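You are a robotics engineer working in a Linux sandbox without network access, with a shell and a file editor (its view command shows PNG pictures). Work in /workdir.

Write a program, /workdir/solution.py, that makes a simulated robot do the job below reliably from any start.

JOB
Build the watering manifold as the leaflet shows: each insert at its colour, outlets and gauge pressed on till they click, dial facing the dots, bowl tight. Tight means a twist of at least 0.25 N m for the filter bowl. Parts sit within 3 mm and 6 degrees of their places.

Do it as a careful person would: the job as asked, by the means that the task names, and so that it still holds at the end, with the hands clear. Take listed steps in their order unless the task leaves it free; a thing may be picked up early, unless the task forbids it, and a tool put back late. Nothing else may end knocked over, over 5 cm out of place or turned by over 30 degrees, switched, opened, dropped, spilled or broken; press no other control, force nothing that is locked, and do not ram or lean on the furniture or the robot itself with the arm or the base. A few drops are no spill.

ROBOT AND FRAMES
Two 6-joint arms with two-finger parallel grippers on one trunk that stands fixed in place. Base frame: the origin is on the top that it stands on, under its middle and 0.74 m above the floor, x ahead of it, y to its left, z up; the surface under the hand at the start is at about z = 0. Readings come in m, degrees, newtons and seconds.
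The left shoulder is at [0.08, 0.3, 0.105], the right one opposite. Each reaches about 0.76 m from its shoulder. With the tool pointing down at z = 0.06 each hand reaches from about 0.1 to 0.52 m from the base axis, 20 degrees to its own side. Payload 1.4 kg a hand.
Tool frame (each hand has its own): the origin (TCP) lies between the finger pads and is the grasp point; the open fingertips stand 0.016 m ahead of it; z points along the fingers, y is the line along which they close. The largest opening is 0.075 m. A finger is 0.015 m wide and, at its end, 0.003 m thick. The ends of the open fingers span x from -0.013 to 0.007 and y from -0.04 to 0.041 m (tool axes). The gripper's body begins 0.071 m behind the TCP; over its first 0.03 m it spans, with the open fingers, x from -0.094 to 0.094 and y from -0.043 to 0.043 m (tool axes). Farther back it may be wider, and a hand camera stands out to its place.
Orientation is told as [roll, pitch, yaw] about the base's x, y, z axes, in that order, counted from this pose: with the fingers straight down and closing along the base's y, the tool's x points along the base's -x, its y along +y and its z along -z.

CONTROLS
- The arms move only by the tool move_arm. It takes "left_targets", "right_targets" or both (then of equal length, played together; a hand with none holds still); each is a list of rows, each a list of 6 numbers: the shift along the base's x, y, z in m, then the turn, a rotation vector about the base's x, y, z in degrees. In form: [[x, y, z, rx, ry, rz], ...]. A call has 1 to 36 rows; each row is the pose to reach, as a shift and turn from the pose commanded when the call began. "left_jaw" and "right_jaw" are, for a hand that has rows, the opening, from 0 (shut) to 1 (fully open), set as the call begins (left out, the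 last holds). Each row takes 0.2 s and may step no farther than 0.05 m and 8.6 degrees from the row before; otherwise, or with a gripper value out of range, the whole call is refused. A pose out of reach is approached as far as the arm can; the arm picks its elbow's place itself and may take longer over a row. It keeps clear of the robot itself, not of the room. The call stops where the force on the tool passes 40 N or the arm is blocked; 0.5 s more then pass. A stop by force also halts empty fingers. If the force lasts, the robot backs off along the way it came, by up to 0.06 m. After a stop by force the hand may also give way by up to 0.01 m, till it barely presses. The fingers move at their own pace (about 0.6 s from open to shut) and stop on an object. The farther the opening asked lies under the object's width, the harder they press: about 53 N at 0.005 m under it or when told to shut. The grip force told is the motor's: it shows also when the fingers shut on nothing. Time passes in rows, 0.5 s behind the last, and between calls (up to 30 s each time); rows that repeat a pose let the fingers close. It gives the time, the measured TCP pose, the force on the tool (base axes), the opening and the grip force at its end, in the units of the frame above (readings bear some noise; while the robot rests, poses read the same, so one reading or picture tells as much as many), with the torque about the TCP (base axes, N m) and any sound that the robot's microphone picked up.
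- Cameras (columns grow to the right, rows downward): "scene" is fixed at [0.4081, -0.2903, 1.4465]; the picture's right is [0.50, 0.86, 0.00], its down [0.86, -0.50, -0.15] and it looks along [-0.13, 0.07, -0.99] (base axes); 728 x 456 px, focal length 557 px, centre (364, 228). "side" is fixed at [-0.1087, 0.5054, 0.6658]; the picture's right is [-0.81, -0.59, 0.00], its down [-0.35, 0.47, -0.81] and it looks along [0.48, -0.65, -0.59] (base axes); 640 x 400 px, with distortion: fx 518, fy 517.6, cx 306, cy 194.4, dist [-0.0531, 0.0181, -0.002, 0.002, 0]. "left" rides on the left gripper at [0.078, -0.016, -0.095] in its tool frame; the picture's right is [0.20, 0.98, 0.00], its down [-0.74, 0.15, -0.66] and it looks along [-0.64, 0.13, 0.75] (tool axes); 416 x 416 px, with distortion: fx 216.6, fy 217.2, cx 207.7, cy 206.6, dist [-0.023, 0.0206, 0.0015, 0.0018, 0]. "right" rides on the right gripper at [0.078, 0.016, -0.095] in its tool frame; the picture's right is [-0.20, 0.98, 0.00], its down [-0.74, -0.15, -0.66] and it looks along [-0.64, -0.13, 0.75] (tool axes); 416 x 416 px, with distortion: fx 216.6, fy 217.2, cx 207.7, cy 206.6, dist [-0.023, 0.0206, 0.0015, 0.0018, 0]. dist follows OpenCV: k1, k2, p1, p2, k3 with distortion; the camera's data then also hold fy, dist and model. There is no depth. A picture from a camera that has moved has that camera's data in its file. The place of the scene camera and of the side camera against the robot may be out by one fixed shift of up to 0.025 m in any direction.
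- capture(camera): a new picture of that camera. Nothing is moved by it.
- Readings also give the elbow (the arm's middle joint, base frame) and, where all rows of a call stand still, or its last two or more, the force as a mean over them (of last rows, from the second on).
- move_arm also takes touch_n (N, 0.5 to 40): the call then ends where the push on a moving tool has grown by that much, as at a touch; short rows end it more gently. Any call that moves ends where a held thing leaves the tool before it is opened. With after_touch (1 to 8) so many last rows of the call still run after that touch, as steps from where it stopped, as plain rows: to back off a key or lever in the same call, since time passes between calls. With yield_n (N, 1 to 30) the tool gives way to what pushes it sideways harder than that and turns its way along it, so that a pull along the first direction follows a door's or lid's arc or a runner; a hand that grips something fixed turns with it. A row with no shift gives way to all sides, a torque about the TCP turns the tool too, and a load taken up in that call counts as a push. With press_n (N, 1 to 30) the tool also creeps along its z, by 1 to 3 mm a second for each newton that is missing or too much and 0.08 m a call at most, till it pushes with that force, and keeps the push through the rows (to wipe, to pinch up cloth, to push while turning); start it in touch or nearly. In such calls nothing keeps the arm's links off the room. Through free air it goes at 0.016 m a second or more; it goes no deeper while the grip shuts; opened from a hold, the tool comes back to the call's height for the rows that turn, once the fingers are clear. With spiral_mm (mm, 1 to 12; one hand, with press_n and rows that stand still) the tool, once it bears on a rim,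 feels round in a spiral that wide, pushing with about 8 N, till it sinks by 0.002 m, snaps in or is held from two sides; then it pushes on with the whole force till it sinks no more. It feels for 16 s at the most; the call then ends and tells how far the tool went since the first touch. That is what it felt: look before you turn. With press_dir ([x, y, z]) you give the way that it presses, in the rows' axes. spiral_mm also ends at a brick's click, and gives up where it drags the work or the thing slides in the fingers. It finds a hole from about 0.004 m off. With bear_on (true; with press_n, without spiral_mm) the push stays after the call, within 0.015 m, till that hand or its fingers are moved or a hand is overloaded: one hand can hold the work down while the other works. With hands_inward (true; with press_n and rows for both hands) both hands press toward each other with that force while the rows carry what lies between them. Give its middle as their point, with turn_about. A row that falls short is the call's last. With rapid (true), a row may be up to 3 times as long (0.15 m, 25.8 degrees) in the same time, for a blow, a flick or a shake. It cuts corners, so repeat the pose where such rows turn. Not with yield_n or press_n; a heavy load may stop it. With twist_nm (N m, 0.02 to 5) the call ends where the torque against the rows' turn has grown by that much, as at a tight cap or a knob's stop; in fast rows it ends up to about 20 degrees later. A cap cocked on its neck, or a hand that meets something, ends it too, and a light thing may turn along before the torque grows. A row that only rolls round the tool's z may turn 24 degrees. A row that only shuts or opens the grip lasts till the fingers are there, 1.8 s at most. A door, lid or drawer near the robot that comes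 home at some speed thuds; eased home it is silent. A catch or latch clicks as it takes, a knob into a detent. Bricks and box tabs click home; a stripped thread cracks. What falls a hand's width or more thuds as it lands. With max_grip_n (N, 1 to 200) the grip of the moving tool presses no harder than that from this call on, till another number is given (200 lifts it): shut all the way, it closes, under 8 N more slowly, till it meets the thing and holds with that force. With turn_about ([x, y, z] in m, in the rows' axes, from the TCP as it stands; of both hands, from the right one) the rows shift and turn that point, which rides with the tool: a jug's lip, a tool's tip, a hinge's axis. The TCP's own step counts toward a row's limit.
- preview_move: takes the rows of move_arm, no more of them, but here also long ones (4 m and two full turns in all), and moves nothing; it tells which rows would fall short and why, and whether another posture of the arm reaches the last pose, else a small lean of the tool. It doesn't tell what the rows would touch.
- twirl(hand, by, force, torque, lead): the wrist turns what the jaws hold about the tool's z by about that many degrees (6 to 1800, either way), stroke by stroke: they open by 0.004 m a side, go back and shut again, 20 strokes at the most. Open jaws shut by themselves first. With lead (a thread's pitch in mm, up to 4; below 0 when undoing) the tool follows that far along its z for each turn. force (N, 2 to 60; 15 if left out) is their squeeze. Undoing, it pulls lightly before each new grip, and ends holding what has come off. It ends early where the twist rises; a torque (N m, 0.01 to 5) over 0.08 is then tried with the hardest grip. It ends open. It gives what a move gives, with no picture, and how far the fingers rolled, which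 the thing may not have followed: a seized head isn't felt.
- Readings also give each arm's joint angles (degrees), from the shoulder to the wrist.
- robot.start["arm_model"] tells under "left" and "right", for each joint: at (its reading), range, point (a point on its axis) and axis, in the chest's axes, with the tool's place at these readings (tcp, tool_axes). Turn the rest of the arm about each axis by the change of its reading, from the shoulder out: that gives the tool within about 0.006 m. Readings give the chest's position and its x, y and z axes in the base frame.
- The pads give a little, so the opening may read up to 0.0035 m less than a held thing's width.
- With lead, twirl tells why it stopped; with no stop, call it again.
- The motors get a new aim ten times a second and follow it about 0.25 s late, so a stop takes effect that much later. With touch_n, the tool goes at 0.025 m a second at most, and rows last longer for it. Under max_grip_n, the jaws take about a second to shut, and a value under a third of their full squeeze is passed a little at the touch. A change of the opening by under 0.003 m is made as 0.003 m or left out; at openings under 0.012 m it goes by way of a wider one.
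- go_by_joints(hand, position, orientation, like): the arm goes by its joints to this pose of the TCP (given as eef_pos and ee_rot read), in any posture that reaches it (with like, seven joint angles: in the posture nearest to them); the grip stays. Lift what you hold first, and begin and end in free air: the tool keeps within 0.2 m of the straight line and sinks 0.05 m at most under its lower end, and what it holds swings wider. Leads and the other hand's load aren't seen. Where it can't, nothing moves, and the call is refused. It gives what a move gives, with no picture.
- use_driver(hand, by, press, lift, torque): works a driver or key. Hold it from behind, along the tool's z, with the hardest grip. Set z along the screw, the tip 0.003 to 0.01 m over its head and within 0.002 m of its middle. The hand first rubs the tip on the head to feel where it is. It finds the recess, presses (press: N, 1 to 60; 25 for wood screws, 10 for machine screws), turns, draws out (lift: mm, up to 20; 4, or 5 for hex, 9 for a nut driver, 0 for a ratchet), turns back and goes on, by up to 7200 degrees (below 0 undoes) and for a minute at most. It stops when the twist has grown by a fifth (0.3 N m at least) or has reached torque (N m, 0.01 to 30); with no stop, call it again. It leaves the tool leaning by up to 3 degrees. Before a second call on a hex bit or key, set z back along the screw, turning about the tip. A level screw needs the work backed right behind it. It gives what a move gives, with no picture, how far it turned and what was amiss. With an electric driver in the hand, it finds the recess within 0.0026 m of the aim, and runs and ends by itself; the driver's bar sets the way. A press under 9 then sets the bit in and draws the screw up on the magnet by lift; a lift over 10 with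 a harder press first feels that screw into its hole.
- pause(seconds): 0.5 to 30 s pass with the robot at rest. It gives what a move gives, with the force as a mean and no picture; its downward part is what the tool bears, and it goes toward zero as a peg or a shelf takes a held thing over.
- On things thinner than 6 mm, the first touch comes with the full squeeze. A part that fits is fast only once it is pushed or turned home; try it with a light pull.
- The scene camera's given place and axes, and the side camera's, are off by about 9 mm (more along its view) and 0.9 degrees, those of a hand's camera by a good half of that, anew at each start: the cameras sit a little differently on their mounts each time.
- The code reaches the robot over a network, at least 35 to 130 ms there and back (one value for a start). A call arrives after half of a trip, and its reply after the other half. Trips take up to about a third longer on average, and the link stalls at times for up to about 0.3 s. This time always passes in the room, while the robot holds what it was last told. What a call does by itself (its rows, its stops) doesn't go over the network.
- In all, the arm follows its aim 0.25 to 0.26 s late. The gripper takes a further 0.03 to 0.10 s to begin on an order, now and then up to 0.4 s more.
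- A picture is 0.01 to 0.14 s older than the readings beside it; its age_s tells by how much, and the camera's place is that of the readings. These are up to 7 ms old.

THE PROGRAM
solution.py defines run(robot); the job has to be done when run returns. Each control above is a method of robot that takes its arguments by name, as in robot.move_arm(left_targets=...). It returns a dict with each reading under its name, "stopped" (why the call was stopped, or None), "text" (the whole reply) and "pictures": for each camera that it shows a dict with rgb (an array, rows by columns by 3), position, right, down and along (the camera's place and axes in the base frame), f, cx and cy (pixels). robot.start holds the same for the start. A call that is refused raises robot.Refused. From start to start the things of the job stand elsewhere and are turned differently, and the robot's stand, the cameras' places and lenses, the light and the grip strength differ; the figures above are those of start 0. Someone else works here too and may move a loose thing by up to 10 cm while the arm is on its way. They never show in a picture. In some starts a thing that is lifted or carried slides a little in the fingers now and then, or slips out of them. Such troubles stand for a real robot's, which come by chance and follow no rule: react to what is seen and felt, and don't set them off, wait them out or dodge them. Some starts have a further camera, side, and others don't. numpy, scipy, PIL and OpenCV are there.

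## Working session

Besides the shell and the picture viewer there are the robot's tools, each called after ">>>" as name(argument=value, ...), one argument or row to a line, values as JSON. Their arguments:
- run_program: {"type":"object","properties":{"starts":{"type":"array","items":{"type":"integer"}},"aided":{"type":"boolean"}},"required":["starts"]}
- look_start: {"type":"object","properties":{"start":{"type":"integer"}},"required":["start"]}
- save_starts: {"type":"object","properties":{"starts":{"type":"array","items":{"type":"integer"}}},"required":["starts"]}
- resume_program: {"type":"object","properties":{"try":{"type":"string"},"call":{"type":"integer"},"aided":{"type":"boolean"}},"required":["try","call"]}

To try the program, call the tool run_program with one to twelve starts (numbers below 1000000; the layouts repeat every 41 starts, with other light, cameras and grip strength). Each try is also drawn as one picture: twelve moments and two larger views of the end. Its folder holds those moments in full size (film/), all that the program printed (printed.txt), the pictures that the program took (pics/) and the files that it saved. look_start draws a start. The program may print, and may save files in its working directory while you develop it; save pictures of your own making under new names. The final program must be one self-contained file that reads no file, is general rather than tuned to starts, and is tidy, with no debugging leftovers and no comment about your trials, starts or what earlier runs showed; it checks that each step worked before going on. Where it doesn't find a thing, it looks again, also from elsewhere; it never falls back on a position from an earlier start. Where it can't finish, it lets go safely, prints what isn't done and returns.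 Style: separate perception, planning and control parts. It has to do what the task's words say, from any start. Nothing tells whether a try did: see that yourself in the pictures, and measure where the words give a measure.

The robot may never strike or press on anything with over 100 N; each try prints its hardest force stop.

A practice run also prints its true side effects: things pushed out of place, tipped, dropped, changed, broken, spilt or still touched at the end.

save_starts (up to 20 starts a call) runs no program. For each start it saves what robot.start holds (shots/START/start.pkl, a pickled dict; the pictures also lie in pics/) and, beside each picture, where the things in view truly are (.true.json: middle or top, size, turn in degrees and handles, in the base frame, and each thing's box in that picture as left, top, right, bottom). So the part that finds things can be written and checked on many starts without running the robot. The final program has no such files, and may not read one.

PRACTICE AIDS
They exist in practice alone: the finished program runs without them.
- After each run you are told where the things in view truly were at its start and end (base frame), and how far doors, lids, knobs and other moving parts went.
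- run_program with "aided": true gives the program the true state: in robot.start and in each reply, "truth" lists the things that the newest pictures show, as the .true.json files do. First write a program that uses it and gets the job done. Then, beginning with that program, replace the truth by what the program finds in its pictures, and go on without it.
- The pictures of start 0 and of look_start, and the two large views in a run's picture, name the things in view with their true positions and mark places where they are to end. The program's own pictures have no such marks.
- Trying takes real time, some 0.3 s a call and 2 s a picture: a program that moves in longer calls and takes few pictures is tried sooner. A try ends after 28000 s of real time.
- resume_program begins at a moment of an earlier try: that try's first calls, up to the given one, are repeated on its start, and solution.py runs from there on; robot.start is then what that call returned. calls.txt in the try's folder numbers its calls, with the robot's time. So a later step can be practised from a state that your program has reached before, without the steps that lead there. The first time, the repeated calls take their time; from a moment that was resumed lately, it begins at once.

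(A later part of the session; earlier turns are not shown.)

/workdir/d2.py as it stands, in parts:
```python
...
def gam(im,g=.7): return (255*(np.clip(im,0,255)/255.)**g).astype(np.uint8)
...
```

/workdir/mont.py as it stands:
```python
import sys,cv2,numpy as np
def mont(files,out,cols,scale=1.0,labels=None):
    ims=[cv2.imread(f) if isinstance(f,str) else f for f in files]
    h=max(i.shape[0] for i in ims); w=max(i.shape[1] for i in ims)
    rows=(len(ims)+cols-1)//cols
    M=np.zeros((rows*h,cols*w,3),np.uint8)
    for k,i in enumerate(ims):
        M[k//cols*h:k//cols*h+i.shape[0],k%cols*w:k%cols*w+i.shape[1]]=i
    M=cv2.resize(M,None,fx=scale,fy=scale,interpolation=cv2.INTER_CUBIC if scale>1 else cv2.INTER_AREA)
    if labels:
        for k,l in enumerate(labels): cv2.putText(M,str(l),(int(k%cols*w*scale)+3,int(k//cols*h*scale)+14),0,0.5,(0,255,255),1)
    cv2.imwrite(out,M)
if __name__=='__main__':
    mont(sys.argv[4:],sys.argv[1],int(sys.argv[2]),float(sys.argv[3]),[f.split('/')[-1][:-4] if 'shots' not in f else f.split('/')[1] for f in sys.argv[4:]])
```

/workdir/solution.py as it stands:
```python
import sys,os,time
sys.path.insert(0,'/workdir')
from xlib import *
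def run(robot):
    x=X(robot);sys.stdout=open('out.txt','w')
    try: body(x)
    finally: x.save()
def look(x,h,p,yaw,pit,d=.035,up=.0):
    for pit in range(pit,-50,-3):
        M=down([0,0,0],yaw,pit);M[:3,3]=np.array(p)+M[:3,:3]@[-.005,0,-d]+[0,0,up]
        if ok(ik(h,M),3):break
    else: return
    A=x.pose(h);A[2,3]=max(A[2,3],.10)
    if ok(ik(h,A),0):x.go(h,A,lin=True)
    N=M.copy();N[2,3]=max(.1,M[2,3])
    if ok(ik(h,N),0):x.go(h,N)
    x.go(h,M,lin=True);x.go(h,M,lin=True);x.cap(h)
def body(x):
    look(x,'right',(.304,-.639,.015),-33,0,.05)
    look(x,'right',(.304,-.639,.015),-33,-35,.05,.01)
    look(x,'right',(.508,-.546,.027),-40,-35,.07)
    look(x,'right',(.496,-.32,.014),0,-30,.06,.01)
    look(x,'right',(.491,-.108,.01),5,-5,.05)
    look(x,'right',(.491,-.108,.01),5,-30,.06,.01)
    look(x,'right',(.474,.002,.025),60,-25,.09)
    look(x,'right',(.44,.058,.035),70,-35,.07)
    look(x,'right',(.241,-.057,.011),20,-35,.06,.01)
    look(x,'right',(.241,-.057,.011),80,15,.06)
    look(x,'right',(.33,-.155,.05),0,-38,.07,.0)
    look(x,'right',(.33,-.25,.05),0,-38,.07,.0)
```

```bash
cd /workdir && cat src/c_perception.py; cat d2.py; cat build.py; cat materials.txt
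```

```text
# ======================================================================================
# Perception
# ======================================================================================

# A colour is told by log(R/G), log(B/G) and log brightness, each against the bench top.
# For each material: its share of a picture, then mean, spread and correlations (12, 13, 23).
MATERIALS = {
#MAT
}
COLOUR_LOW, COLOUR_STEP, COLOUR_CELLS = np.array([-1.2, -1.7, -2.2]), np.array([0.025, 0.025, 0.1]), (128, 128, 36)


def evidence_tables():
    """For each material and colour cell: the log odds that a pixel shows that material."""
    cells = np.stack(np.meshgrid(*map(np.arange, COLOUR_CELLS), indexing="ij"), -1).reshape(-1, 3)
    colours = (COLOUR_LOW + (cells + 0.5) * COLOUR_STEP).astype(np.float32)
    density, anything = {}, 1e-3
    for name, (share, mean, spread, (ab, ac, bc)) in MATERIALS.items():
        root = np.linalg.cholesky(np.array([[1, ab, ac], [ab, 1, bc], [ac, bc, 1]]) * np.outer(spread, spread))
        squared = (((colours - mean) @ np.linalg.inv(root).T) ** 2).sum(1)
        density[name] = (0.07 / np.linalg.det(root) * (1 + squared / 8) ** -5.5).astype(np.float32)
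        anything = anything + share * density[name]
    return {name: np.clip(np.log(value / anything + 1e-9), -3, 3).astype(np.float32)
            for name, value in density.items()}


EVIDENCE = evidence_tables()


def told_camera(picture):
    """The camera's pose as the robot tells it."""
    pose = shift(*np.array(picture["position"]) * 1000)
    u, _, v = np.linalg.svd(np.array([picture["right"], picture["down"], picture["along"]]).T)
    pose[:3, :3] = u @ v
    return pose


def sample(image, pixels, border=None):
    pixels = np.asarray(pixels, np.float32)
    grid = pixels if pixels.ndim == 3 else pixels[None]
    mode = cv2.BORDER_REPLICATE if border is None else cv2.BORDER_CONSTANT
    values = cv2.remap(image, grid[..., 0], grid[..., 1], cv2.INTER_LINEAR, borderMode=mode, borderValue=border or 0)
    return values if pixels.ndim == 3 else values[0]


def fill_hull(image, pixels, value):
    hull = cv2.convexHull(np.round(np.clip(pixels, -3000, 3000) * 16).astype(np.int32))
    cv2.fillConvexPoly(image, hull, value, shift=4)


class View:
    """An undistorted picture, its camera's pose, and a mask of the pixels that are in the open."""

    def __init__(self, picture, pose):
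        self.focal = np.array([picture["f"], picture.get("fy", picture["f"])])
        self.centre = np.array([picture["cx"], picture["cy"]])
        self.rgb = np.asarray(picture["rgb"], np.float32)
        self.size = self.rgb.shape[1::-1]
        if np.any(picture.get("dist", 0)):
            lens = np.array([[self.focal[0], 0, self.centre[0]], [0, self.focal[1], self.centre[1]], [0, 0, 1]])
            maps = cv2.initUndistortRectifyMap(lens, np.array(picture["dist"], float), None, lens,
                                               self.size, cv2.CV_32FC1)
            self.rgb = np.maximum(cv2.remap(self.rgb, *maps, cv2.INTER_CUBIC, borderMode=cv2.BORDER_REPLICATE), 0)
        self.pose = pose
        self.open = np.ones(self.rgb.shape[:2], np.float32)
        self.cells = None

    @property
    def eye(self):
        return self.pose[:3, 3]

    def project(self, points):
        local = (np.asarray(points) - self.eye) @ self.pose[:3, :3]
        return local[..., :2] / np.maximum(local[..., 2:], 5) * self.focal + self.centre

    def on_plane(self, pixels, z):
        pixels = np.asarray(pixels, float)
        rays = np.c_[(pixels - self.centre) / self.focal, np.ones(len(pixels))] @ self.pose[:3, :3].T
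        return self.eye + rays * ((z - self.eye[2]) / np.minimum(rays[:, 2], -0.02))[:, None]

    def sees(self, points):
        return sample(self.open, self.project(np.atleast_2d(points)), 0) > 0.99

    def hide(self, points, margin=2):
        """Marks the outline of a convex thing as not in the open."""
        pixels = self.project(points)
        fill_hull(self.open, (pixels[:, None] + circle(margin, count=8)[:, :2]).reshape(-1, 2), 0)

    def colours(self):
        """Colour features, with the most common greenish colour of the picture as the bench's."""
        logs = np.log(cv2.GaussianBlur(self.rgb, (0, 0), 0.6) + 12)
        features = np.dstack([logs[..., 0] - logs[..., 1], logs[..., 2] - logs[..., 1], logs.mean(2)])
        rows, columns = np.nonzero(self.open[::4, ::4])
        ground = self.on_plane(np.c_[columns, rows] * 4, 0)
        some = features[::4, ::4][rows, columns]
        greenish = (some[:, 0] > -0.35) & (some[:, 0] < 0.06) & (some[:, 0] + some[:, 1] < -0.08) & (some[:, 2] > 4.2)
        on_bench = greenish & (length((ground[:, :2] - (330, -200)) / (270, 500)) < 1)
        some = some[on_bench if on_bench.sum() > 100 else greenish if greenish.any() else slice(None)]
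        bench = np.median(some, axis=0)
        for reach in (0.12, 0.08):
            near = length((some - bench) / (1, 1, 5)) < reach
            bench = np.median(some[near], axis=0) if near.any() else bench
        return features - bench

    def evidence(self, material):
        if self.cells is None:
            cells = np.clip((self.colours() - COLOUR_LOW) / COLOUR_STEP, 0, np.subtract(COLOUR_CELLS, 1))
            self.cells = np.ravel_multi_index(cells.astype(int).transpose(2, 0, 1), COLOUR_CELLS)
        return EVIDENCE[material][self.cells]


def visible_pieces(shape, pose, eye):
    """The pieces that face the eye, the farthest first."""
    eye = place(inverse(pose), eye)
    pieces = [p for p in shape.pieces if p.normal is None or (eye - p.points[0]) @ p.normal > 0]
    return sorted(pieces, key=lambda piece: -abs(piece.level - eye[2]))


# ----- Coarse search: slide a drawing of the thing over the colour evidence. -----

def match(view, shape, poses, reach, cell):
    """Slides each pose along the bench by up to reach; gives (score, pose) pairs, the best first.

    The picture and the drawing are both cast onto a level plane through the thing. The score
    is the evidence summed over the drawing, in mm2, less the like colour just around it.
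    """
    middle = place(poses[0], shape.middle)

    def cast(points):
        rays = points - view.eye
        return (view.eye + rays * ((middle[2] - view.eye[2]) / np.minimum(rays[:, 2:], -8)) - middle)[:, :2] / cell

    half = int(min(max(np.abs(cast(place(pose, shape.points))).max() for pose in poses), 150)) + 4
    slide = int(np.ceil(reach / cell))
    steps = np.arange(-half - slide, half + slide + 1) * cell
    pixels = view.project(middle + np.dstack([*np.meshgrid(steps, steps), np.zeros((len(steps),) * 2)]))
    materials = sorted({piece.material for piece in shape.pieces} & set(MATERIALS))
    layers = [sample(view.evidence(material) * view.open, pixels, 0) for material in materials]
    alike = np.maximum(np.max(layers, axis=0), 0)
    results = []
    for pose in poses:
        drawing = np.zeros((2 * half + 1,) * 2, np.uint8)
        for piece in visible_pieces(shape, pose, view.eye):
            label = materials.index(piece.material) + 1 if piece.material in materials else 255
            fill_hull(drawing, cast(place(pose, piece.points)) + half, label)
        body = (drawing > 0).astype(np.uint8)
        rim = cv2.dilate(body, np.ones((7, 7), np.uint8)) - cv2.dilate(body, np.ones((3, 3), np.uint8))
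        score = -0.7 * cv2.matchTemplate(alike, rim.astype(np.float32), cv2.TM_CCORR)
        for label, layer in enumerate(layers, 1):
            score += cv2.matchTemplate(layer, (drawing == label).astype(np.float32), cv2.TM_CCORR)
        _, best, _, (column, row) = cv2.minMaxLoc(score)
        results.append((best * cell ** 2, shift((column - slide) * cell, (row - slide) * cell) @ pose))
    return sorted(results, key=lambda result: -result[0])


def agreement(view, shape, pose):
    """Mean evidence over the thing's drawing (-3 to 3), and the share of it that is in the open."""
    drawing, pieces = draw(view, shape, pose)
    total = count = 0.0
    for label, piece in enumerate(pieces, 1):
        if piece.material in MATERIALS:
            weights = view.open[drawing == label]
            total += view.evidence(piece.material)[drawing == label] @ weights
            count += weights.sum()
    whole = cv2.contourArea(cv2.convexHull(view.project(place(pose, shape.points)).astype(np.float32)))
    return total / max(count, 1), view.open[drawing > 0].sum() / max(whole, 1)


def draw(view, shape, pose):
    pieces = visible_pieces(shape, pose, view.eye)
    drawing = np.zeros(view.open.shape, np.uint8)
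    for label, piece in enumerate(pieces, 1):
        fill_hull(drawing, view.project(place(pose, piece.points)), label)
    return drawing, pieces


# ----- Fine fit: pull a model's edges onto the picture's edges. -----

@dataclass
class Edges:
    """Points of a model, the picture's normal at each, and how far off the picture's edge lies."""
    points: np.ndarray
    normals: np.ndarray
    offsets: np.ndarray
    weights: np.ndarray


def scan_lines(view, points, normals, reach):
    steps = np.arange(-reach - 1.5, reach + 1.6, 0.5)
    return steps[2:-2], view.project(points)[:, None] + steps[:, None] * normals[:, None]


def strongest(points, normals, steps, strength, reach, gate=1.0):
    """Picks the strongest step near the middle of each scan line, to a fraction of a pixel."""
    rows = np.arange(len(points))
    peaks = (strength[:, 1:-1] >= strength[:, :-2]) & (strength[:, 1:-1] >= strength[:, 2:])
    merit = (strength * gate * np.exp(-0.5 * (steps / reach) ** 2))[:, 1:-1] * peaks
    best = merit.argmax(1) + 1
    before, peak, after = (strength[rows, best + k] for k in (-1, 0, 1))
    offsets = steps[best] + 0.25 * np.clip((before - after) / np.minimum(before - 2 * peak + after, -1e-6), -2, 2)
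    return Edges(points, normals, offsets, np.clip((merit[rows, best - 1] - 6) / 30, 0, 1))


def marked_edges(view, points, tangents, outward, contrast, reach):
    """Finds edges whose change of colour, going outward, is known."""
    pixels = view.project(points)
    normals = unit((view.project(points + 0.1 * tangents) - pixels)[:, ::-1] * (1, -1))
    across = ((view.project(points + outward) - pixels) * normals).sum(1)
    normals *= np.sign(across)[:, None]
    steps, lines = scan_lines(view, points, normals, reach)
    signal = (sample(view.rgb, lines) * unit(contrast)[:, None]).sum(2)
    edges = strongest(points, normals, steps, signal[:, 4:] - signal[:, :-4], reach)
    edges.weights *= (sample(view.open, pixels, 0) > 0.99) & (np.abs(across) > 0.3)
    return edges


def shape_edges(view, shape, pose, reach):
    """Finds the outlines between the thing's materials and around it."""
    drawing, pieces = draw(view, shape, pose)
    names = np.array([""] + [piece.material for piece in pieces])
    limit = np.subtract(view.size, 1)
    found = []
    for piece in (p for p in pieces if p.material in MATERIALS or p.material == "hollow"):
        world = place(pose, piece.points)
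        pixels = view.project(world)
        loop = cv2.convexHull(pixels.astype(np.float32), returnPoints=False)[:, 0]
        loop = np.r_[loop, loop[0]]
        run = np.r_[0, np.cumsum(length(np.diff(pixels[loop], axis=0)))]
        if not 6 < run[-1] < 3000:
            continue
        spots = np.arange(0.7, run[-1], max(2.0, run[-1] / 120))
        points = np.stack([np.interp(spots, run, world[loop, k]) for k in range(3)], 1)
        index = np.searchsorted(run, spots)
        normals = unit(pixels[loop[index]] - pixels[loop[index - 1]])[:, ::-1] * (1, -1)
        pixels = view.project(points)
        inner, outer = (names[drawing[tuple(np.clip(np.round(pixels + side * normals), 0, limit).astype(int).T[::-1])]]
                        for side in (-1.2, 2.0))
        keep = (inner == piece.material) & (outer != piece.material)
        keep &= sample(view.open, pixels + 2 * normals, 0) * sample(view.open, pixels - 2 * normals, 0) > 0.99
        material = piece.material
        if material == "hollow":
            material, normals = shape.pieces[0].material, -normals
        if keep.any():
            steps, lines = scan_lines(view, points[keep], normals[keep], reach + 0.5)
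            colours, evidence = sample(view.rgb, lines), sample(view.evidence(material), lines)
            inward = np.pad(evidence, ((0, 0), (2, 2)), "edge")
            gate = np.clip((inward[:, :-8] - inward[:, 8:]) / 2, 0, 1)
            found.append(strongest(points[keep], normals[keep], steps,
                                   length(colours[:, 4:] - colours[:, :-4]), reach, gate))
    if not found:
        return Edges(np.zeros((0, 3)), np.zeros((0, 2)), np.zeros(0), np.zeros(0))
    return Edges(*(np.concatenate([getattr(e, name) for e in found]) for name in Edges.__annotations__))


def spread(shifts, turns, axes=np.eye(4)):
    """Information matrix of a pose that is known within these deviations along the given axes."""
    both = np.kron(np.eye(2), axes[:3, :3])
    return both @ np.diag(1.0 / np.r_[np.broadcast_to(shifts, 3), np.broadcast_to(turns, 3)] ** 2) @ both.T


@dataclass
class Fit:
    pose: np.ndarray
    support: float
    information: np.ndarray


def fit_pose(views, find_edges, pose, prior, pivot, reaches=(3, 2.5, 2, 2), expected=None):
    """Robust least squares on the edges that find_edges(view, pose, reach) gives.

    The prior is the information about the expected pose, at the pivot (in the thing's frame).
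    The support is the number of edge points that lie on the model at the end.
    """
    expected = pose if expected is None else expected
    for reach in reaches:
        about = place(pose, pivot)
        rows, offsets, weights = [], [], []
        for view in views:
            edges = find_edges(view, pose, reach)
            local = (edges.points - view.eye) @ view.pose[:3, :3]
            scaled = edges.normals * view.focal / local[:, 2:]
            push = np.c_[scaled, -(scaled * local[:, :2]).sum(1) / local[:, 2]] @ view.pose[:3, :3].T
            rows.append(np.c_[push, np.cross(edges.points - about, push) * RAD])
            offsets.append(edges.offsets)
            weights.append(edges.weights)
        rows, offsets, weights = np.vstack(rows), np.concatenate(offsets), np.concatenate(weights)
        step, pull = np.zeros(6), prior @ gap(pose, expected, pivot)
        for width in (reach / 2, reach / 3, reach / 4, reach / 4):
            robust = weights / (1 + ((offsets - rows @ step) / width) ** 2) / EDGE_NOISE ** 2
            information = rows.T @ (rows * robust[:, None])
            step = np.linalg.solve(information + prior, rows.T @ (robust * offsets) + pull)
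        pose = nudged(pose, step, about)
    return Fit(pose, float(((np.abs(offsets - rows @ step) < 0.8) & (weights > 0.1)).sum()), information)


EDGE_NOISE = 0.8


def fit_shape(views, shape, pose, prior, **options):
    return fit_pose(views, lambda view, now, reach: shape_edges(view, shape, now, reach),
                    pose, prior, shape.middle, **options)


# ----- The board as the landmark for all cameras. -----

def board_marks():
    """Edge points with outward direction, colour change and the range of facing that shows them."""
    dots = ((50, 90, 170), (215, 175, 40), (200, 50, 50), (215, 205, 195), (60, 135, 60))
    wood, top, marks = np.array([190, 135, 85]), BOARD_HIGH[2], []

    def add(points, outward, contrast, facing=(-1, 1)):
        marks.append(np.c_[points, np.broadcast_to(outward, points.shape),
                           np.tile(np.r_[contrast, facing], (len(points), 1))])

    def add_circle(x, y, z, radius, count, *more):
        add(circle(radius, z, count, x, y), circle(1, 0, count), *more)

    for x, dot in zip(PORT_X, dots):
        add_circle(x, DOT_Y, top, DOT_RADIUS, 24, wood - dot)
        add_circle(x, 0, 54.47, 5.77, 16, (1, 1, 1))
    add_circle(GAUGE_X, 0, 56.65, 5.24, 16, (1, 1, 0))
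    add_circle(GAUGE_X, 0, 56.65, 10.79, 24, (-1, -0.8, 0.5), (-1, 0))
    add_circle(HEAD_X, 0, 59.23, 13.3, 32, (1, 1, 1), (0, 1))
    foot = circle(HEAD_RADIUS, top, 48, HEAD_X)
    foot = foot[np.abs(foot[:, 1]) > 23]
    add(foot, unit(foot - (HEAD_X, 0, top)), (1, 0.5, 0), (0.1, 1))
    (x0, y0, _), (x1, y1, _) = BOARD_LOW, BOARD_HIGH
    for a, b, outward in (((x0, y0), (x1, y0), (0, -1, 0)), ((x0, y1), (x1, y1), (0, 1, 0)),
                          ((x0, y0), (x0, y1), (-1, 0, 0)), ((x1, y0), (x1, y1), (1, 0, 0))):
        add(along([(*a, top), (*b, top)], 7)[0], outward, (-1, 1, 0.3), (-1, 0.02))
        add(along([(*a, 0), (*b, 0)], 14)[0], outward, (-1, 1, 0.3), (0.1, 1))
    for side in (-1, 1):
        add(along([(-185, side * BODY_HALF, top), (115, side * BODY_HALF, top)], 7)[0],
            (0, side, 0), (1, 0.5, 0), (0.1, 1))
    return np.vstack(marks)


BOARD_MARKS = board_marks()


def board_edges(view, pose, reach):
    points, outward, contrast, facing = np.split(BOARD_MARKS, (3, 6, 9), axis=1)
    eye = place(inverse(pose), view.eye)
    sight = unit(eye - points)
    turned = (outward * sight).sum(1)
    shown = (turned > facing[:, 0]) & (turned < facing[:, 1])
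    for z in (18, 26, 34, BODY_TOP, PORT_TOP):
        x, y, _ = (points + sight * ((z - points[:, 2]) / sight[:, 2])[:, None]).T
        behind = (np.abs(y) < (BODY_HALF + 1.5 if z <= BODY_TOP else 12)) & (x > -285) & (x < 122)
        behind |= np.hypot(x - HEAD_X, y) < (HEAD_RADIUS + 2 if z <= BODY_TOP else 20)
        shown &= ~behind | (points[:, 2] > 20) | (facing[:, 0] > 0) & (points[:, 2] > 5)
    world = place(pose, points)
    shown &= ((world - view.eye) @ view.pose[:3, 2] > 30) & view.sees(world)
    shown[0] |= not shown.any()
    outward = outward[shown] @ pose[:3, :3].T
    return marked_edges(view, world[shown], np.cross(pose[:3, 2], outward), outward, contrast[shown], reach)


def align_to_board(view, board, pivot, prior, reaches=(6, 4, 3, 2, 2), start=None):
    """Corrects the view's pose so that the board, which stands at its known pose, fits the picture."""
    fit = fit_pose([view], board_edges, board if start is None else start, prior,
                   place(inverse(board), pivot), reaches, board)
    fit.pose = board @ inverse(fit.pose) @ view.pose
    return fit


# ----- The fingers, which tell where a hand's camera sits on its mount. -----

def hide_gripper(view, tool, opening, margin=2):
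    for sign in (-1, 1):
        for rows in (slice(0, 5), slice(4, 8), slice(7, None)):
            view.hide(place(tool, finger_points(sign, opening, rows)), margin)
    view.hide(place(tool, corners((-94, -65, -110), (8, 65, -56))), margin + 2)


def finger_marks(opening):
    """Edge points of both fingers in the tool frame, with tangent and outward direction."""
    marks = []
    for sign in (-1, 1):
        z = FINGER_Z[1:-1]
        outer = np.c_[FINGER_FRONT + 0 * z, FINGER_THICK[1:-1], z]
        inner = np.c_[FINGER_BACK[1:7], pad_recess(z[:6]), z[:6]]
        tip = [(FINGER_FRONT, 0.6, FINGER_TIP), (FINGER_FRONT, 1.6, FINGER_TIP)]
        for line, outward, spacing in ((outer, (0, 1, 0), 2), (inner, (0, -1, 0), 3), (tip, (0, 0, 1), 0.25)):
            points, tangents = along((np.array(line) + (0, opening / 2, 0)) * (1, sign, 1), spacing)
            marks.append(np.c_[points, tangents, np.tile(np.multiply(outward, (1, sign, 1)), (len(points), 1))])
    return np.split(np.vstack(marks), 3, axis=1)


def find_camera_mount(pictures, nominal, opening):
    """The camera's pose in the tool frame, from pictures of the open fingers; None if unclear."""
    view = View({**pictures[0], "rgb": np.mean([p["rgb"] for p in pictures], axis=0)}, nominal)
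    points, tangents, outward = finger_marks(opening)
    brightness = cv2.GaussianBlur(np.log(view.rgb.mean(2) + 20), (0, 0), 1)
    random, best = np.random.default_rng(0), np.zeros(3)
    for scatter in (6, 3, 1.5, 0.7):
        shifts = best + (random.normal(size=(600, 3)) * scatter * (0.7, 0.7, 1.4)) @ nominal[:3, :3].T
        shifts[0] = best
        pixels = view.project(points + shifts[:, None])
        aside = 2 * unit(view.project(points + 0.1 * outward + shifts[:, None]) - pixels)
        steps = np.clip(sample(brightness, pixels + aside) - sample(brightness, pixels - aside), -0.2, 0.4)
        best = shifts[steps.sum(1).argmax()]

    def edges(seen, tool, reach):
        return marked_edges(seen, place(tool, points), tangents, outward, np.ones_like(points), reach)

    fit = fit_pose([view], edges, shift(*best), spread((3.5, 3.5, 6), 0.35, nominal), nominal[:3, 3],
                   (4, 3, 2, 2), np.eye(4))
    return inverse(fit.pose) @ nominal if fit.support > 0.7 * len(points) else None
import pickle,json,time,cv2,numpy as np
from sol import *
from mont import mont
np.set_printoptions(precision=2,suppress=True,linewidth=170)
def gam(im,g=.7): return (255*(np.clip(im,0,255)/255.)**g).astype(np.uint8)
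def start(k): return pickle.load(open(f'shots/{k}/start.pkl','rb'))
def truth(k): return json.load(open(f'shots/{k}/pics/000_scene.true.json'))['things']
KIND={'barbed outlet':'outlet','filter screen':'screen','seal ring':'ring','filter bowl':'bowl','pressure gauge':'gauge','insert strip':'strip','tool case':'case','ring rest':'rest','coiled garden hose':'hose',**{c+' flow insert':c for c in COLOURS}}
def overlay(view,items,sc=2,box=None,col=(255,0,255)):
    x0,y0,x1,y1=box or (0,0,*view.size)
    src=gam(view.rgb[...,::-1]*(.75+.25*view.open[...,None]))
    im=cv2.warpAffine(src,np.array([[sc,0,-x0*sc+(sc-1)/2],[0,sc,-y0*sc+(sc-1)/2]],float),(int((x1-x0)*sc),int((y1-y0)*sc)),flags=cv2.INTER_CUBIC)
    for shape,pose in items:
        for p in visible_pieces(shape,pose,view.eye):
            u=(view.project(place(pose,p.points))-[x0,y0]+.5)*sc-.5
            h=cv2.convexHull(np.clip(u,-3000,3000).astype(np.float32))[:,0];h=np.vstack([h,h[:1]])
            run=np.r_[0,np.cumsum(length(np.diff(h,axis=0)))];s=np.arange(0,min(run[-1],8000),5)
            for a,b in zip(np.interp(s,run,h[:,0]),np.interp(s,run,h[:,1])):
                if 0<=a<im.shape[1]-1 and 0<=b<im.shape[0]-1: im[int(round(b)),int(round(a))]=col
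    return im
def crop(view,shape,pose,px=240,items=(),minr=14):
    u=view.project(place(pose,shape.points));c=(u.min(0)+u.max(0))/2;r=max((u.max(0)-u.min(0)).max()*.75,minr)
    im=overlay(view,[(shape,pose),*items],px/(2*r),(c[0]-r,c[1]-r,c[0]+r,c[1]+r));return cv2.resize(im,(px,px))
import glob,sys,os
def source():
    s=''.join(open(f).read() for f in sorted(glob.glob('/workdir/src/*.py')))
    return s.replace('#MAT\n',open('/workdir/materials.txt').read())
if __name__=='__main__':
    s=source();open('/workdir/sol.py','w').write(s)
    if len(sys.argv)>1:
        open('/workdir/solution.py','w').write(s+('' if sys.argv[1]=='final' else '\n\n'+''.join(open('/workdir/'+f).read() for f in sys.argv[1:])))
    "bench": (0.6, (0, 0, -0.05), (0.03, 0.04, 0.2), (0, 0, 0)),
    "wood": (0.15, (0.45, -0.2, -0.05), (0.07, 0.1, 0.25), (0, 0, 0)),
    "dark": (0.1, (0.12, 0.22, -0.8), (0.05, 0.06, 0.35), (0, 0, 0)),
    "red": (0.01, (1.1, 0.15, -0.3), (0.25, 0.1, 0.25), (0, 0, 0)),
    "yellow": (0.01, (0.3, -0.9, 0), (0.07, 0.3, 0.25), (0, 0, 0)),
    "blue": (0.01, (-0.35, 0.6, -0.35), (0.15, 0.15, 0.3), (0, 0, 0)),
    "green": (0.01, (-0.5, -0.35, -0.45), (0.2, 0.15, 0.3), (0, 0, 0)),
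    "white": (0.02, (0.16, 0.13, 0.35), (0.04, 0.05, 0.2), (0, 0, 0)),
    "orange": (0.01, (0.7, -0.4, -0.3), (0.12, 0.2, 0.3), (0, 0, 0)),
    "brass": (0.01, (0.35, -0.7, -0.3), (0.08, 0.3, 0.35), (0, 0, 0)),
    "glass": (0.02, (0.03, 0.17, 0.05), (0.04, 0.05, 0.25), (0, 0, 0)),
    "steel": (0.02, (0.1, 0.17, -0.05), (0.05, 0.08, 0.25), (0, 0, 0)),
```

View /workdir/start0/pics/000_scene.png

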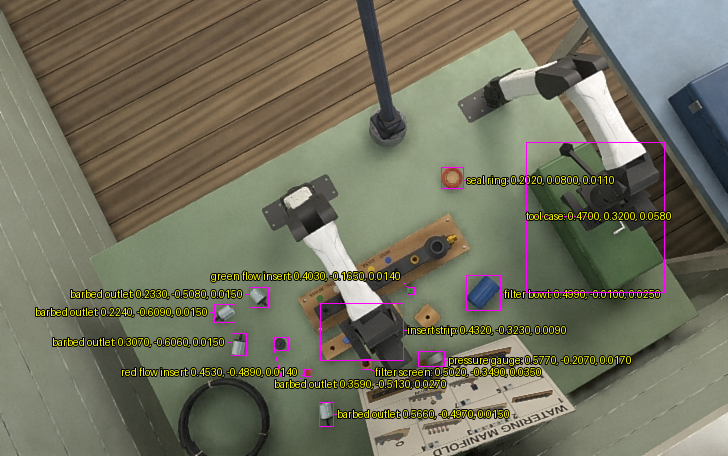

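```bash
cd /workdir && cat xlib.py dev.py t1.py; ls runs runs/008_start83 runs/008_start83/pics; python3 -c "
import json
d=json.load(open('shots/83/pics/000_scene.true.json')) if __import__('os').path.exists('shots/83') else json.load(open('shots/1/pics/000_scene.true.json'))
print(d.keys())
for t in d['things']: print(t)
"
```

```text
import numpy as np, pickle, time, os
from kin import *
np.set_printoptions(precision=4,suppress=True,linewidth=170)
def rv(R): return Rot.from_matrix(R).as_rotvec(degrees=True)
def ok(q,m=3): return q is not None and (q>LO+np.radians(m)).all() and (q<HI-np.radians(m)).all()
class X:
    def __init__(s,robot):
        s.r=robot; s.last=robot.start; s.log=[('start',robot.start)]
    def rec(s,tag,r):
        s.log.append((tag,r))
        if 'right_eef_pos' in r: s.last=r
        return r
    def pose(s,h): return reading(s.last,h)
    def rows(s,h,rows,tag='rows',**kw):
        if 'jaw' in kw: kw[h+'_jaw']=kw.pop('jaw')
        r=s.rec((tag,h,rows,kw),s.r.move_arm(**{h+'_targets':[[float(v) for v in a] for a in rows]},**kw))
        ex={k:v for k,v in r.items() if not k.startswith(('left_','right_','chest','right joints','left joints')) and k not in('text','truth','pictures','t') and v is not None}
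        if ex: print('   ',ex)
        return r
    def go(s,h,M,lin=False,hold=1,step=.04,**kw):
        A=s.pose(h);qa=ik(h,A);qb=ik(h,M)
        assert ok(qb,0),(M,qb)
        w=Rot.from_matrix(M[:3,:3]@A[:3,:3].T).as_rotvec()
        for n in range(1,200):
            P=[A]+[T(Rot.from_rotvec(w*k/n).as_matrix()@A[:3,:3],A[:3,3]+(M-A)[:3,3]*k/n) if lin else fk(h,qa+(qb-qa)*k/n) for k in range(1,n+1)]
            if all(np.linalg.norm((a-b)[:3,3])<step and np.linalg.norm(rv(a[:3,:3]@b[:3,:3].T))<8 for a,b in zip(P,P[1:])):break
        P+=[P[-1]]*hold
        while len(P)>1:
            A=P[0];C=P[1:37];P=P[len(C):]
            r=s.rows(h,[[*(B-A)[:3,3],*rv(B[:3,:3]@A[:3,:3].T)] for B in C],'go',**kw)
        B=s.pose(h)
        print('go',h,M[:3,3],'err',np.round((B-M)[:3,3]*1000,1),np.round(np.degrees(ik(h,B)-qb),2),'F',r[h+'_contact_force'],'t',r['t'])
        return r
    def cap(s,c): return s.rec(('cap',c,{k:v for k,v in s.last.items() if k not in('truth','pictures')}),s.r.capture(camera=c))
    def save(s): pickle.dump(s.log,open('log.pkl','wb'))
import pickle,cv2,numpy as np
from kin import *
from mont import mont
np.set_printoptions(precision=4,suppress=True,linewidth=170)
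def rv(R): return Rot.from_matrix(R).as_rotvec(degrees=True)
def Kof(p): return np.array([[p['f'],0,p['cx']],[0,p.get('fy',p['f']),p['cy']],[0,0,1]]),np.array(p.get('dist',np.zeros(5)),float)
def proj(p,C,X):
    X=np.atleast_2d(X);Y=(X-C[:3,3])@C[:3,:3];x=Y[:,0]/Y[:,2];y=Y[:,1]/Y[:,2]
    K,d=Kof(p);r=x*x+y*y;g=1+r*(d[0]+r*(d[1]+r*d[4]))
    return np.c_[K[0,0]*(x*g+2*d[2]*x*y+d[3]*(r+2*x*x))+K[0,2],K[1,1]*(y*g+d[2]*(r+2*y*y)+2*d[3]*x*y)+K[1,2]]
def ray(p,C,uv):
    K,d=Kof(p);u=cv2.undistortPoints(np.array(uv,float).reshape(-1,1,2),K,d).reshape(-1,2)
    return np.c_[u,np.ones(len(u))]@C[:3,:3].T
def hit(p,C,uv,z=0):
    r=ray(p,C,uv);return C[:3,3]+r*((z-C[2,3])/r[:,2])[:,None]
def caps(run,cam=None):
    L=pickle.load(open(f'runs/{run}/log.pkl','rb'))
    return [(t[2],r['pictures'][t[1]]) for t,r in L if t[0]=='cap' and cam in(None,t[1])]
def tf(M,X): return np.asarray(X)@M[:3,:3].T+M[:3,3]
def rect(p,C,M,x0,x1,y0,y1,res):
    "resample picture on the plane z=0 of M"
    xs=np.arange(x0,x1,res);ys=np.arange(y0,y1,res);X,Y=np.meshgrid(xs,ys)
    uv=proj(p,C,tf(M,np.c_[X.ravel(),Y.ravel(),0*X.ravel()])).astype(np.float32).reshape(*X.shape,2)
    return cv2.remap(p['rgb'][...,::-1].copy(),uv[...,0],uv[...,1],cv2.INTER_CUBIC)
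def grid(im,x0,x1,y0,y1,res,st=.02):
    for v in np.arange(np.ceil(x0/st)*st,x1,st):
        u=int((v-x0)/res);im[::3,u]=(0,255,255);cv2.putText(im,'%d'%round(v*1000),(u+1,10),0,.35,(0,255,255))
    for v in np.arange(np.ceil(y0/st)*st,y1,st):
        u=int((v-y0)/res);im[u,::3]=(0,255,255);cv2.putText(im,'%d'%round(v*1000),(0,u-1),0,.35,(0,255,255))
    return im
def gam(im,g=.55): return (255*(im/255.)**g).astype(np.uint8)
from d2 import *
out={};ims=[]
for k in range(44):
    p=start(k)['pictures']['scene'];v=View(p,told_camera(p));t=time.time()
    r=match(v,BOARD,[flat(330,-200,a)@shift(75,8) for a in range(0,360,6)],330,7)
    b=match(v,BOARD,[r[0][1]@shift(-75,-8)@turn(2,a)@shift(75,8) for a in np.arange(-4,4.1,1)],12,2.5)[0][1]
    f=fit_pose([v],board_edges,b,spread((30,30,20),(.7,.7,10)),BOARD.middle,(3,2,1.5,1.5))
    print(k,int(r[0][0]),b[:2,3],round(heading(f.pose[:,0]),1),f.support,'%.1fs'%(time.time()-t),end=' | ' if k%2==0 else '\n');out[k]=f.pose
    ims.append(crop(v,BOARD,f.pose,300))
pickle.dump(out,open('boards.pkl','wb'));mont(ims[:24],'v/a.png',6)
runs:
002_start1
005_start1
006_start1
006_start42
006_start83
007_start83
008_start83

runs/008_start83:
calls.txt
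film
film.png
log.pkl
out.txt
pics
printed.txt
solution.py

runs/008_start83/pics:
000_left.json
000_left.png
000_right.json
000_right.png
000_scene.json
000_scene.png
000_side.json
000_side.png
004_right.json
004_right.png
009_right.json
009_right.png
015_right.json
015_right.png
021_right.json
021_right.png
026_right.json
026_right.png
030_right.json
030_right.png
036_right.json
036_right.png
042_right.json
042_right.png
048_right.json
048_right.png
053_right.json
053_right.png
058_right.json
058_right.png
064_right.json
064_right.png
dict_keys(['time_s', 'things'])
{'name': 'blue flow insert', 'centre': [0.513, -0.472, 0.014], 'size': [0.017, 0.017, 0.028], 'yaw': 49.0, 'tilt': 0, 'foot_top_z': [0.0, 0.028], 'box': [494, 105, 504, 116]}
{'name': 'yellow flow insert', 'centre': [0.496, -0.32, 0.014], 'size': [0.017, 0.017, 0.028], 'yaw': -135.0, 'tilt': 0, 'foot_top_z': [0.0, 0.028], 'box': [425, 123, 434, 133]}
{'name': 'red flow insert', 'centre': [0.397, -0.519, 0.014], 'size': [0.017, 0.017, 0.028], 'yaw': -115.0, 'tilt': 0, 'foot_top_z': [0.0, 0.028], 'box': [526, 155, 537, 164]}
{'name': 'white flow insert', 'centre': [0.492, -0.372, 0.014], 'size': [0.017, 0.017, 0.028], 'yaw': 48.0, 'tilt': 0, 'foot_top_z': [0.0, 0.028], 'box': [450, 121, 459, 132]}
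{'name': 'green flow insert', 'centre': [0.539, -0.399, 0.014], 'size': [0.017, 0.017, 0.028], 'yaw': 149.0, 'tilt': 0, 'foot_top_z': [0.0, 0.028], 'box': [458, 99, 467, 109]}
{'name': 'filter screen', 'centre': [0.44, 0.058, 0.035], 'size': [0.024, 0.024, 0.07], 'yaw': 151.0, 'tilt': 0, 'foot_top_z': [0.0, 0.07], 'box': [243, 167, 261, 187]}
{'name': 'seal ring', 'centre': [0.241, -0.057, 0.011], 'size': [0.056, 0.056, 0.006], 'yaw': -85.0, 'tilt': 0, 'foot_top_z': [0.008, 0.014], 'box': [309, 253, 337, 281]}
{'name': 'barbed outlet', 'centre': [0.318, -0.57, 0.015], 'size': [0.03, 0.03, 0.053], 'yaw': -53.0, 'tilt': 90, 'foot_top_z': [0.0, 0.03], 'box': [548, 179, 573, 202]}
{'name': 'barbed outlet', 'centre': [0.304, -0.639, 0.015], 'size': [0.03, 0.03, 0.053], 'yaw': 57.0, 'tilt': 90, 'foot_top_z': [0.0, 0.03], 'box': [581, 183, 593, 200]}
{'name': 'barbed outlet', 'centre': [0.368, -0.584, 0.027], 'size': [0.03, 0.03, 0.053], 'yaw': -93.0, 'tilt': 0, 'foot_top_z': [0.0, 0.053], 'box': [555, 159, 575, 178]}
{'name': 'barbed outlet', 'centre': [0.483, -0.651, 0.015], 'size': [0.03, 0.03, 0.053], 'yaw': -102.0, 'tilt': 90, 'foot_top_z': [0.0, 0.03], 'box': [571, 105, 599, 121]}
{'name': 'barbed outlet', 'centre': [0.508, -0.546, 0.027], 'size': [0.03, 0.03, 0.053], 'yaw': -123.0, 'tilt': 0, 'foot_top_z': [0.0, 0.053], 'box': [524, 98, 543, 118]}
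{'name': 'filter bowl', 'centre': [0.474, 0.002, 0.025], 'size': [0.051, 0.051, 0.077], 'yaw': 81.0, 'tilt': 91, 'foot_top_z': [-0.005, 0.055], 'box': [265, 138, 290, 180]}
{'name': 'pressure gauge', 'centre': [0.491, -0.108, 0.01], 'size': [0.044, 0.02, 0.067], 'yaw': 5.0, 'tilt': 90, 'foot_top_z': [0.0, 0.02], 'box': [314, 136, 346, 158]}
{'name': 'tool case', 'centre': [0.47, 0.22, 0.058], 'size': [0.344, 0.154, 0.115], 'yaw': 179.0, 'tilt': 0, 'foot_top_z': [0.0, 0.115], 'box': [113, 76, 219, 263]}
{'name': 'insert strip', 'centre': [0.44, -0.44, 0.009], 'size': [0.22, 0.04, 0.018], 'yaw': -90.0, 'tilt': 0, 'foot_top_z': [0.0, 0.018], 'box': [436, 129, 543, 164]}
```

```bash
cd /workdir && python3 -c "
from d2 import *
import glob
fs=sorted(glob.glob('runs/008_start83/pics/0*_right.png'))[1:]
mont([gam(cv2.imread(f)) for f in fs],'v/a.png',4,1.0)
"; cat mont.py
```

```text
import sys,cv2,numpy as np
def mont(files,out,cols,scale=1.0,labels=None):
    ims=[cv2.imread(f) if isinstance(f,str) else f for f in files]
    h=max(i.shape[0] for i in ims); w=max(i.shape[1] for i in ims)
    rows=(len(ims)+cols-1)//cols
    M=np.zeros((rows*h,cols*w,3),np.uint8)
    for k,i in enumerate(ims):
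        M[k//cols*h:k//cols*h+i.shape[0],k%cols*w:k%cols*w+i.shape[1]]=i
    M=cv2.resize(M,None,fx=scale,fy=scale,interpolation=cv2.INTER_CUBIC if scale>1 else cv2.INTER_AREA)
    if labels:
        for k,l in enumerate(labels): cv2.putText(M,str(l),(int(k%cols*w*scale)+3,int(k//cols*h*scale)+14),0,0.5,(0,255,255),1)
    cv2.imwrite(out,M)
if __name__=='__main__':
    mont(sys.argv[4:],sys.argv[1],int(sys.argv[2]),float(sys.argv[3]),[f.split('/')[-1][:-4] if 'shots' not in f else f.split('/')[1] for f in sys.argv[4:]])
```

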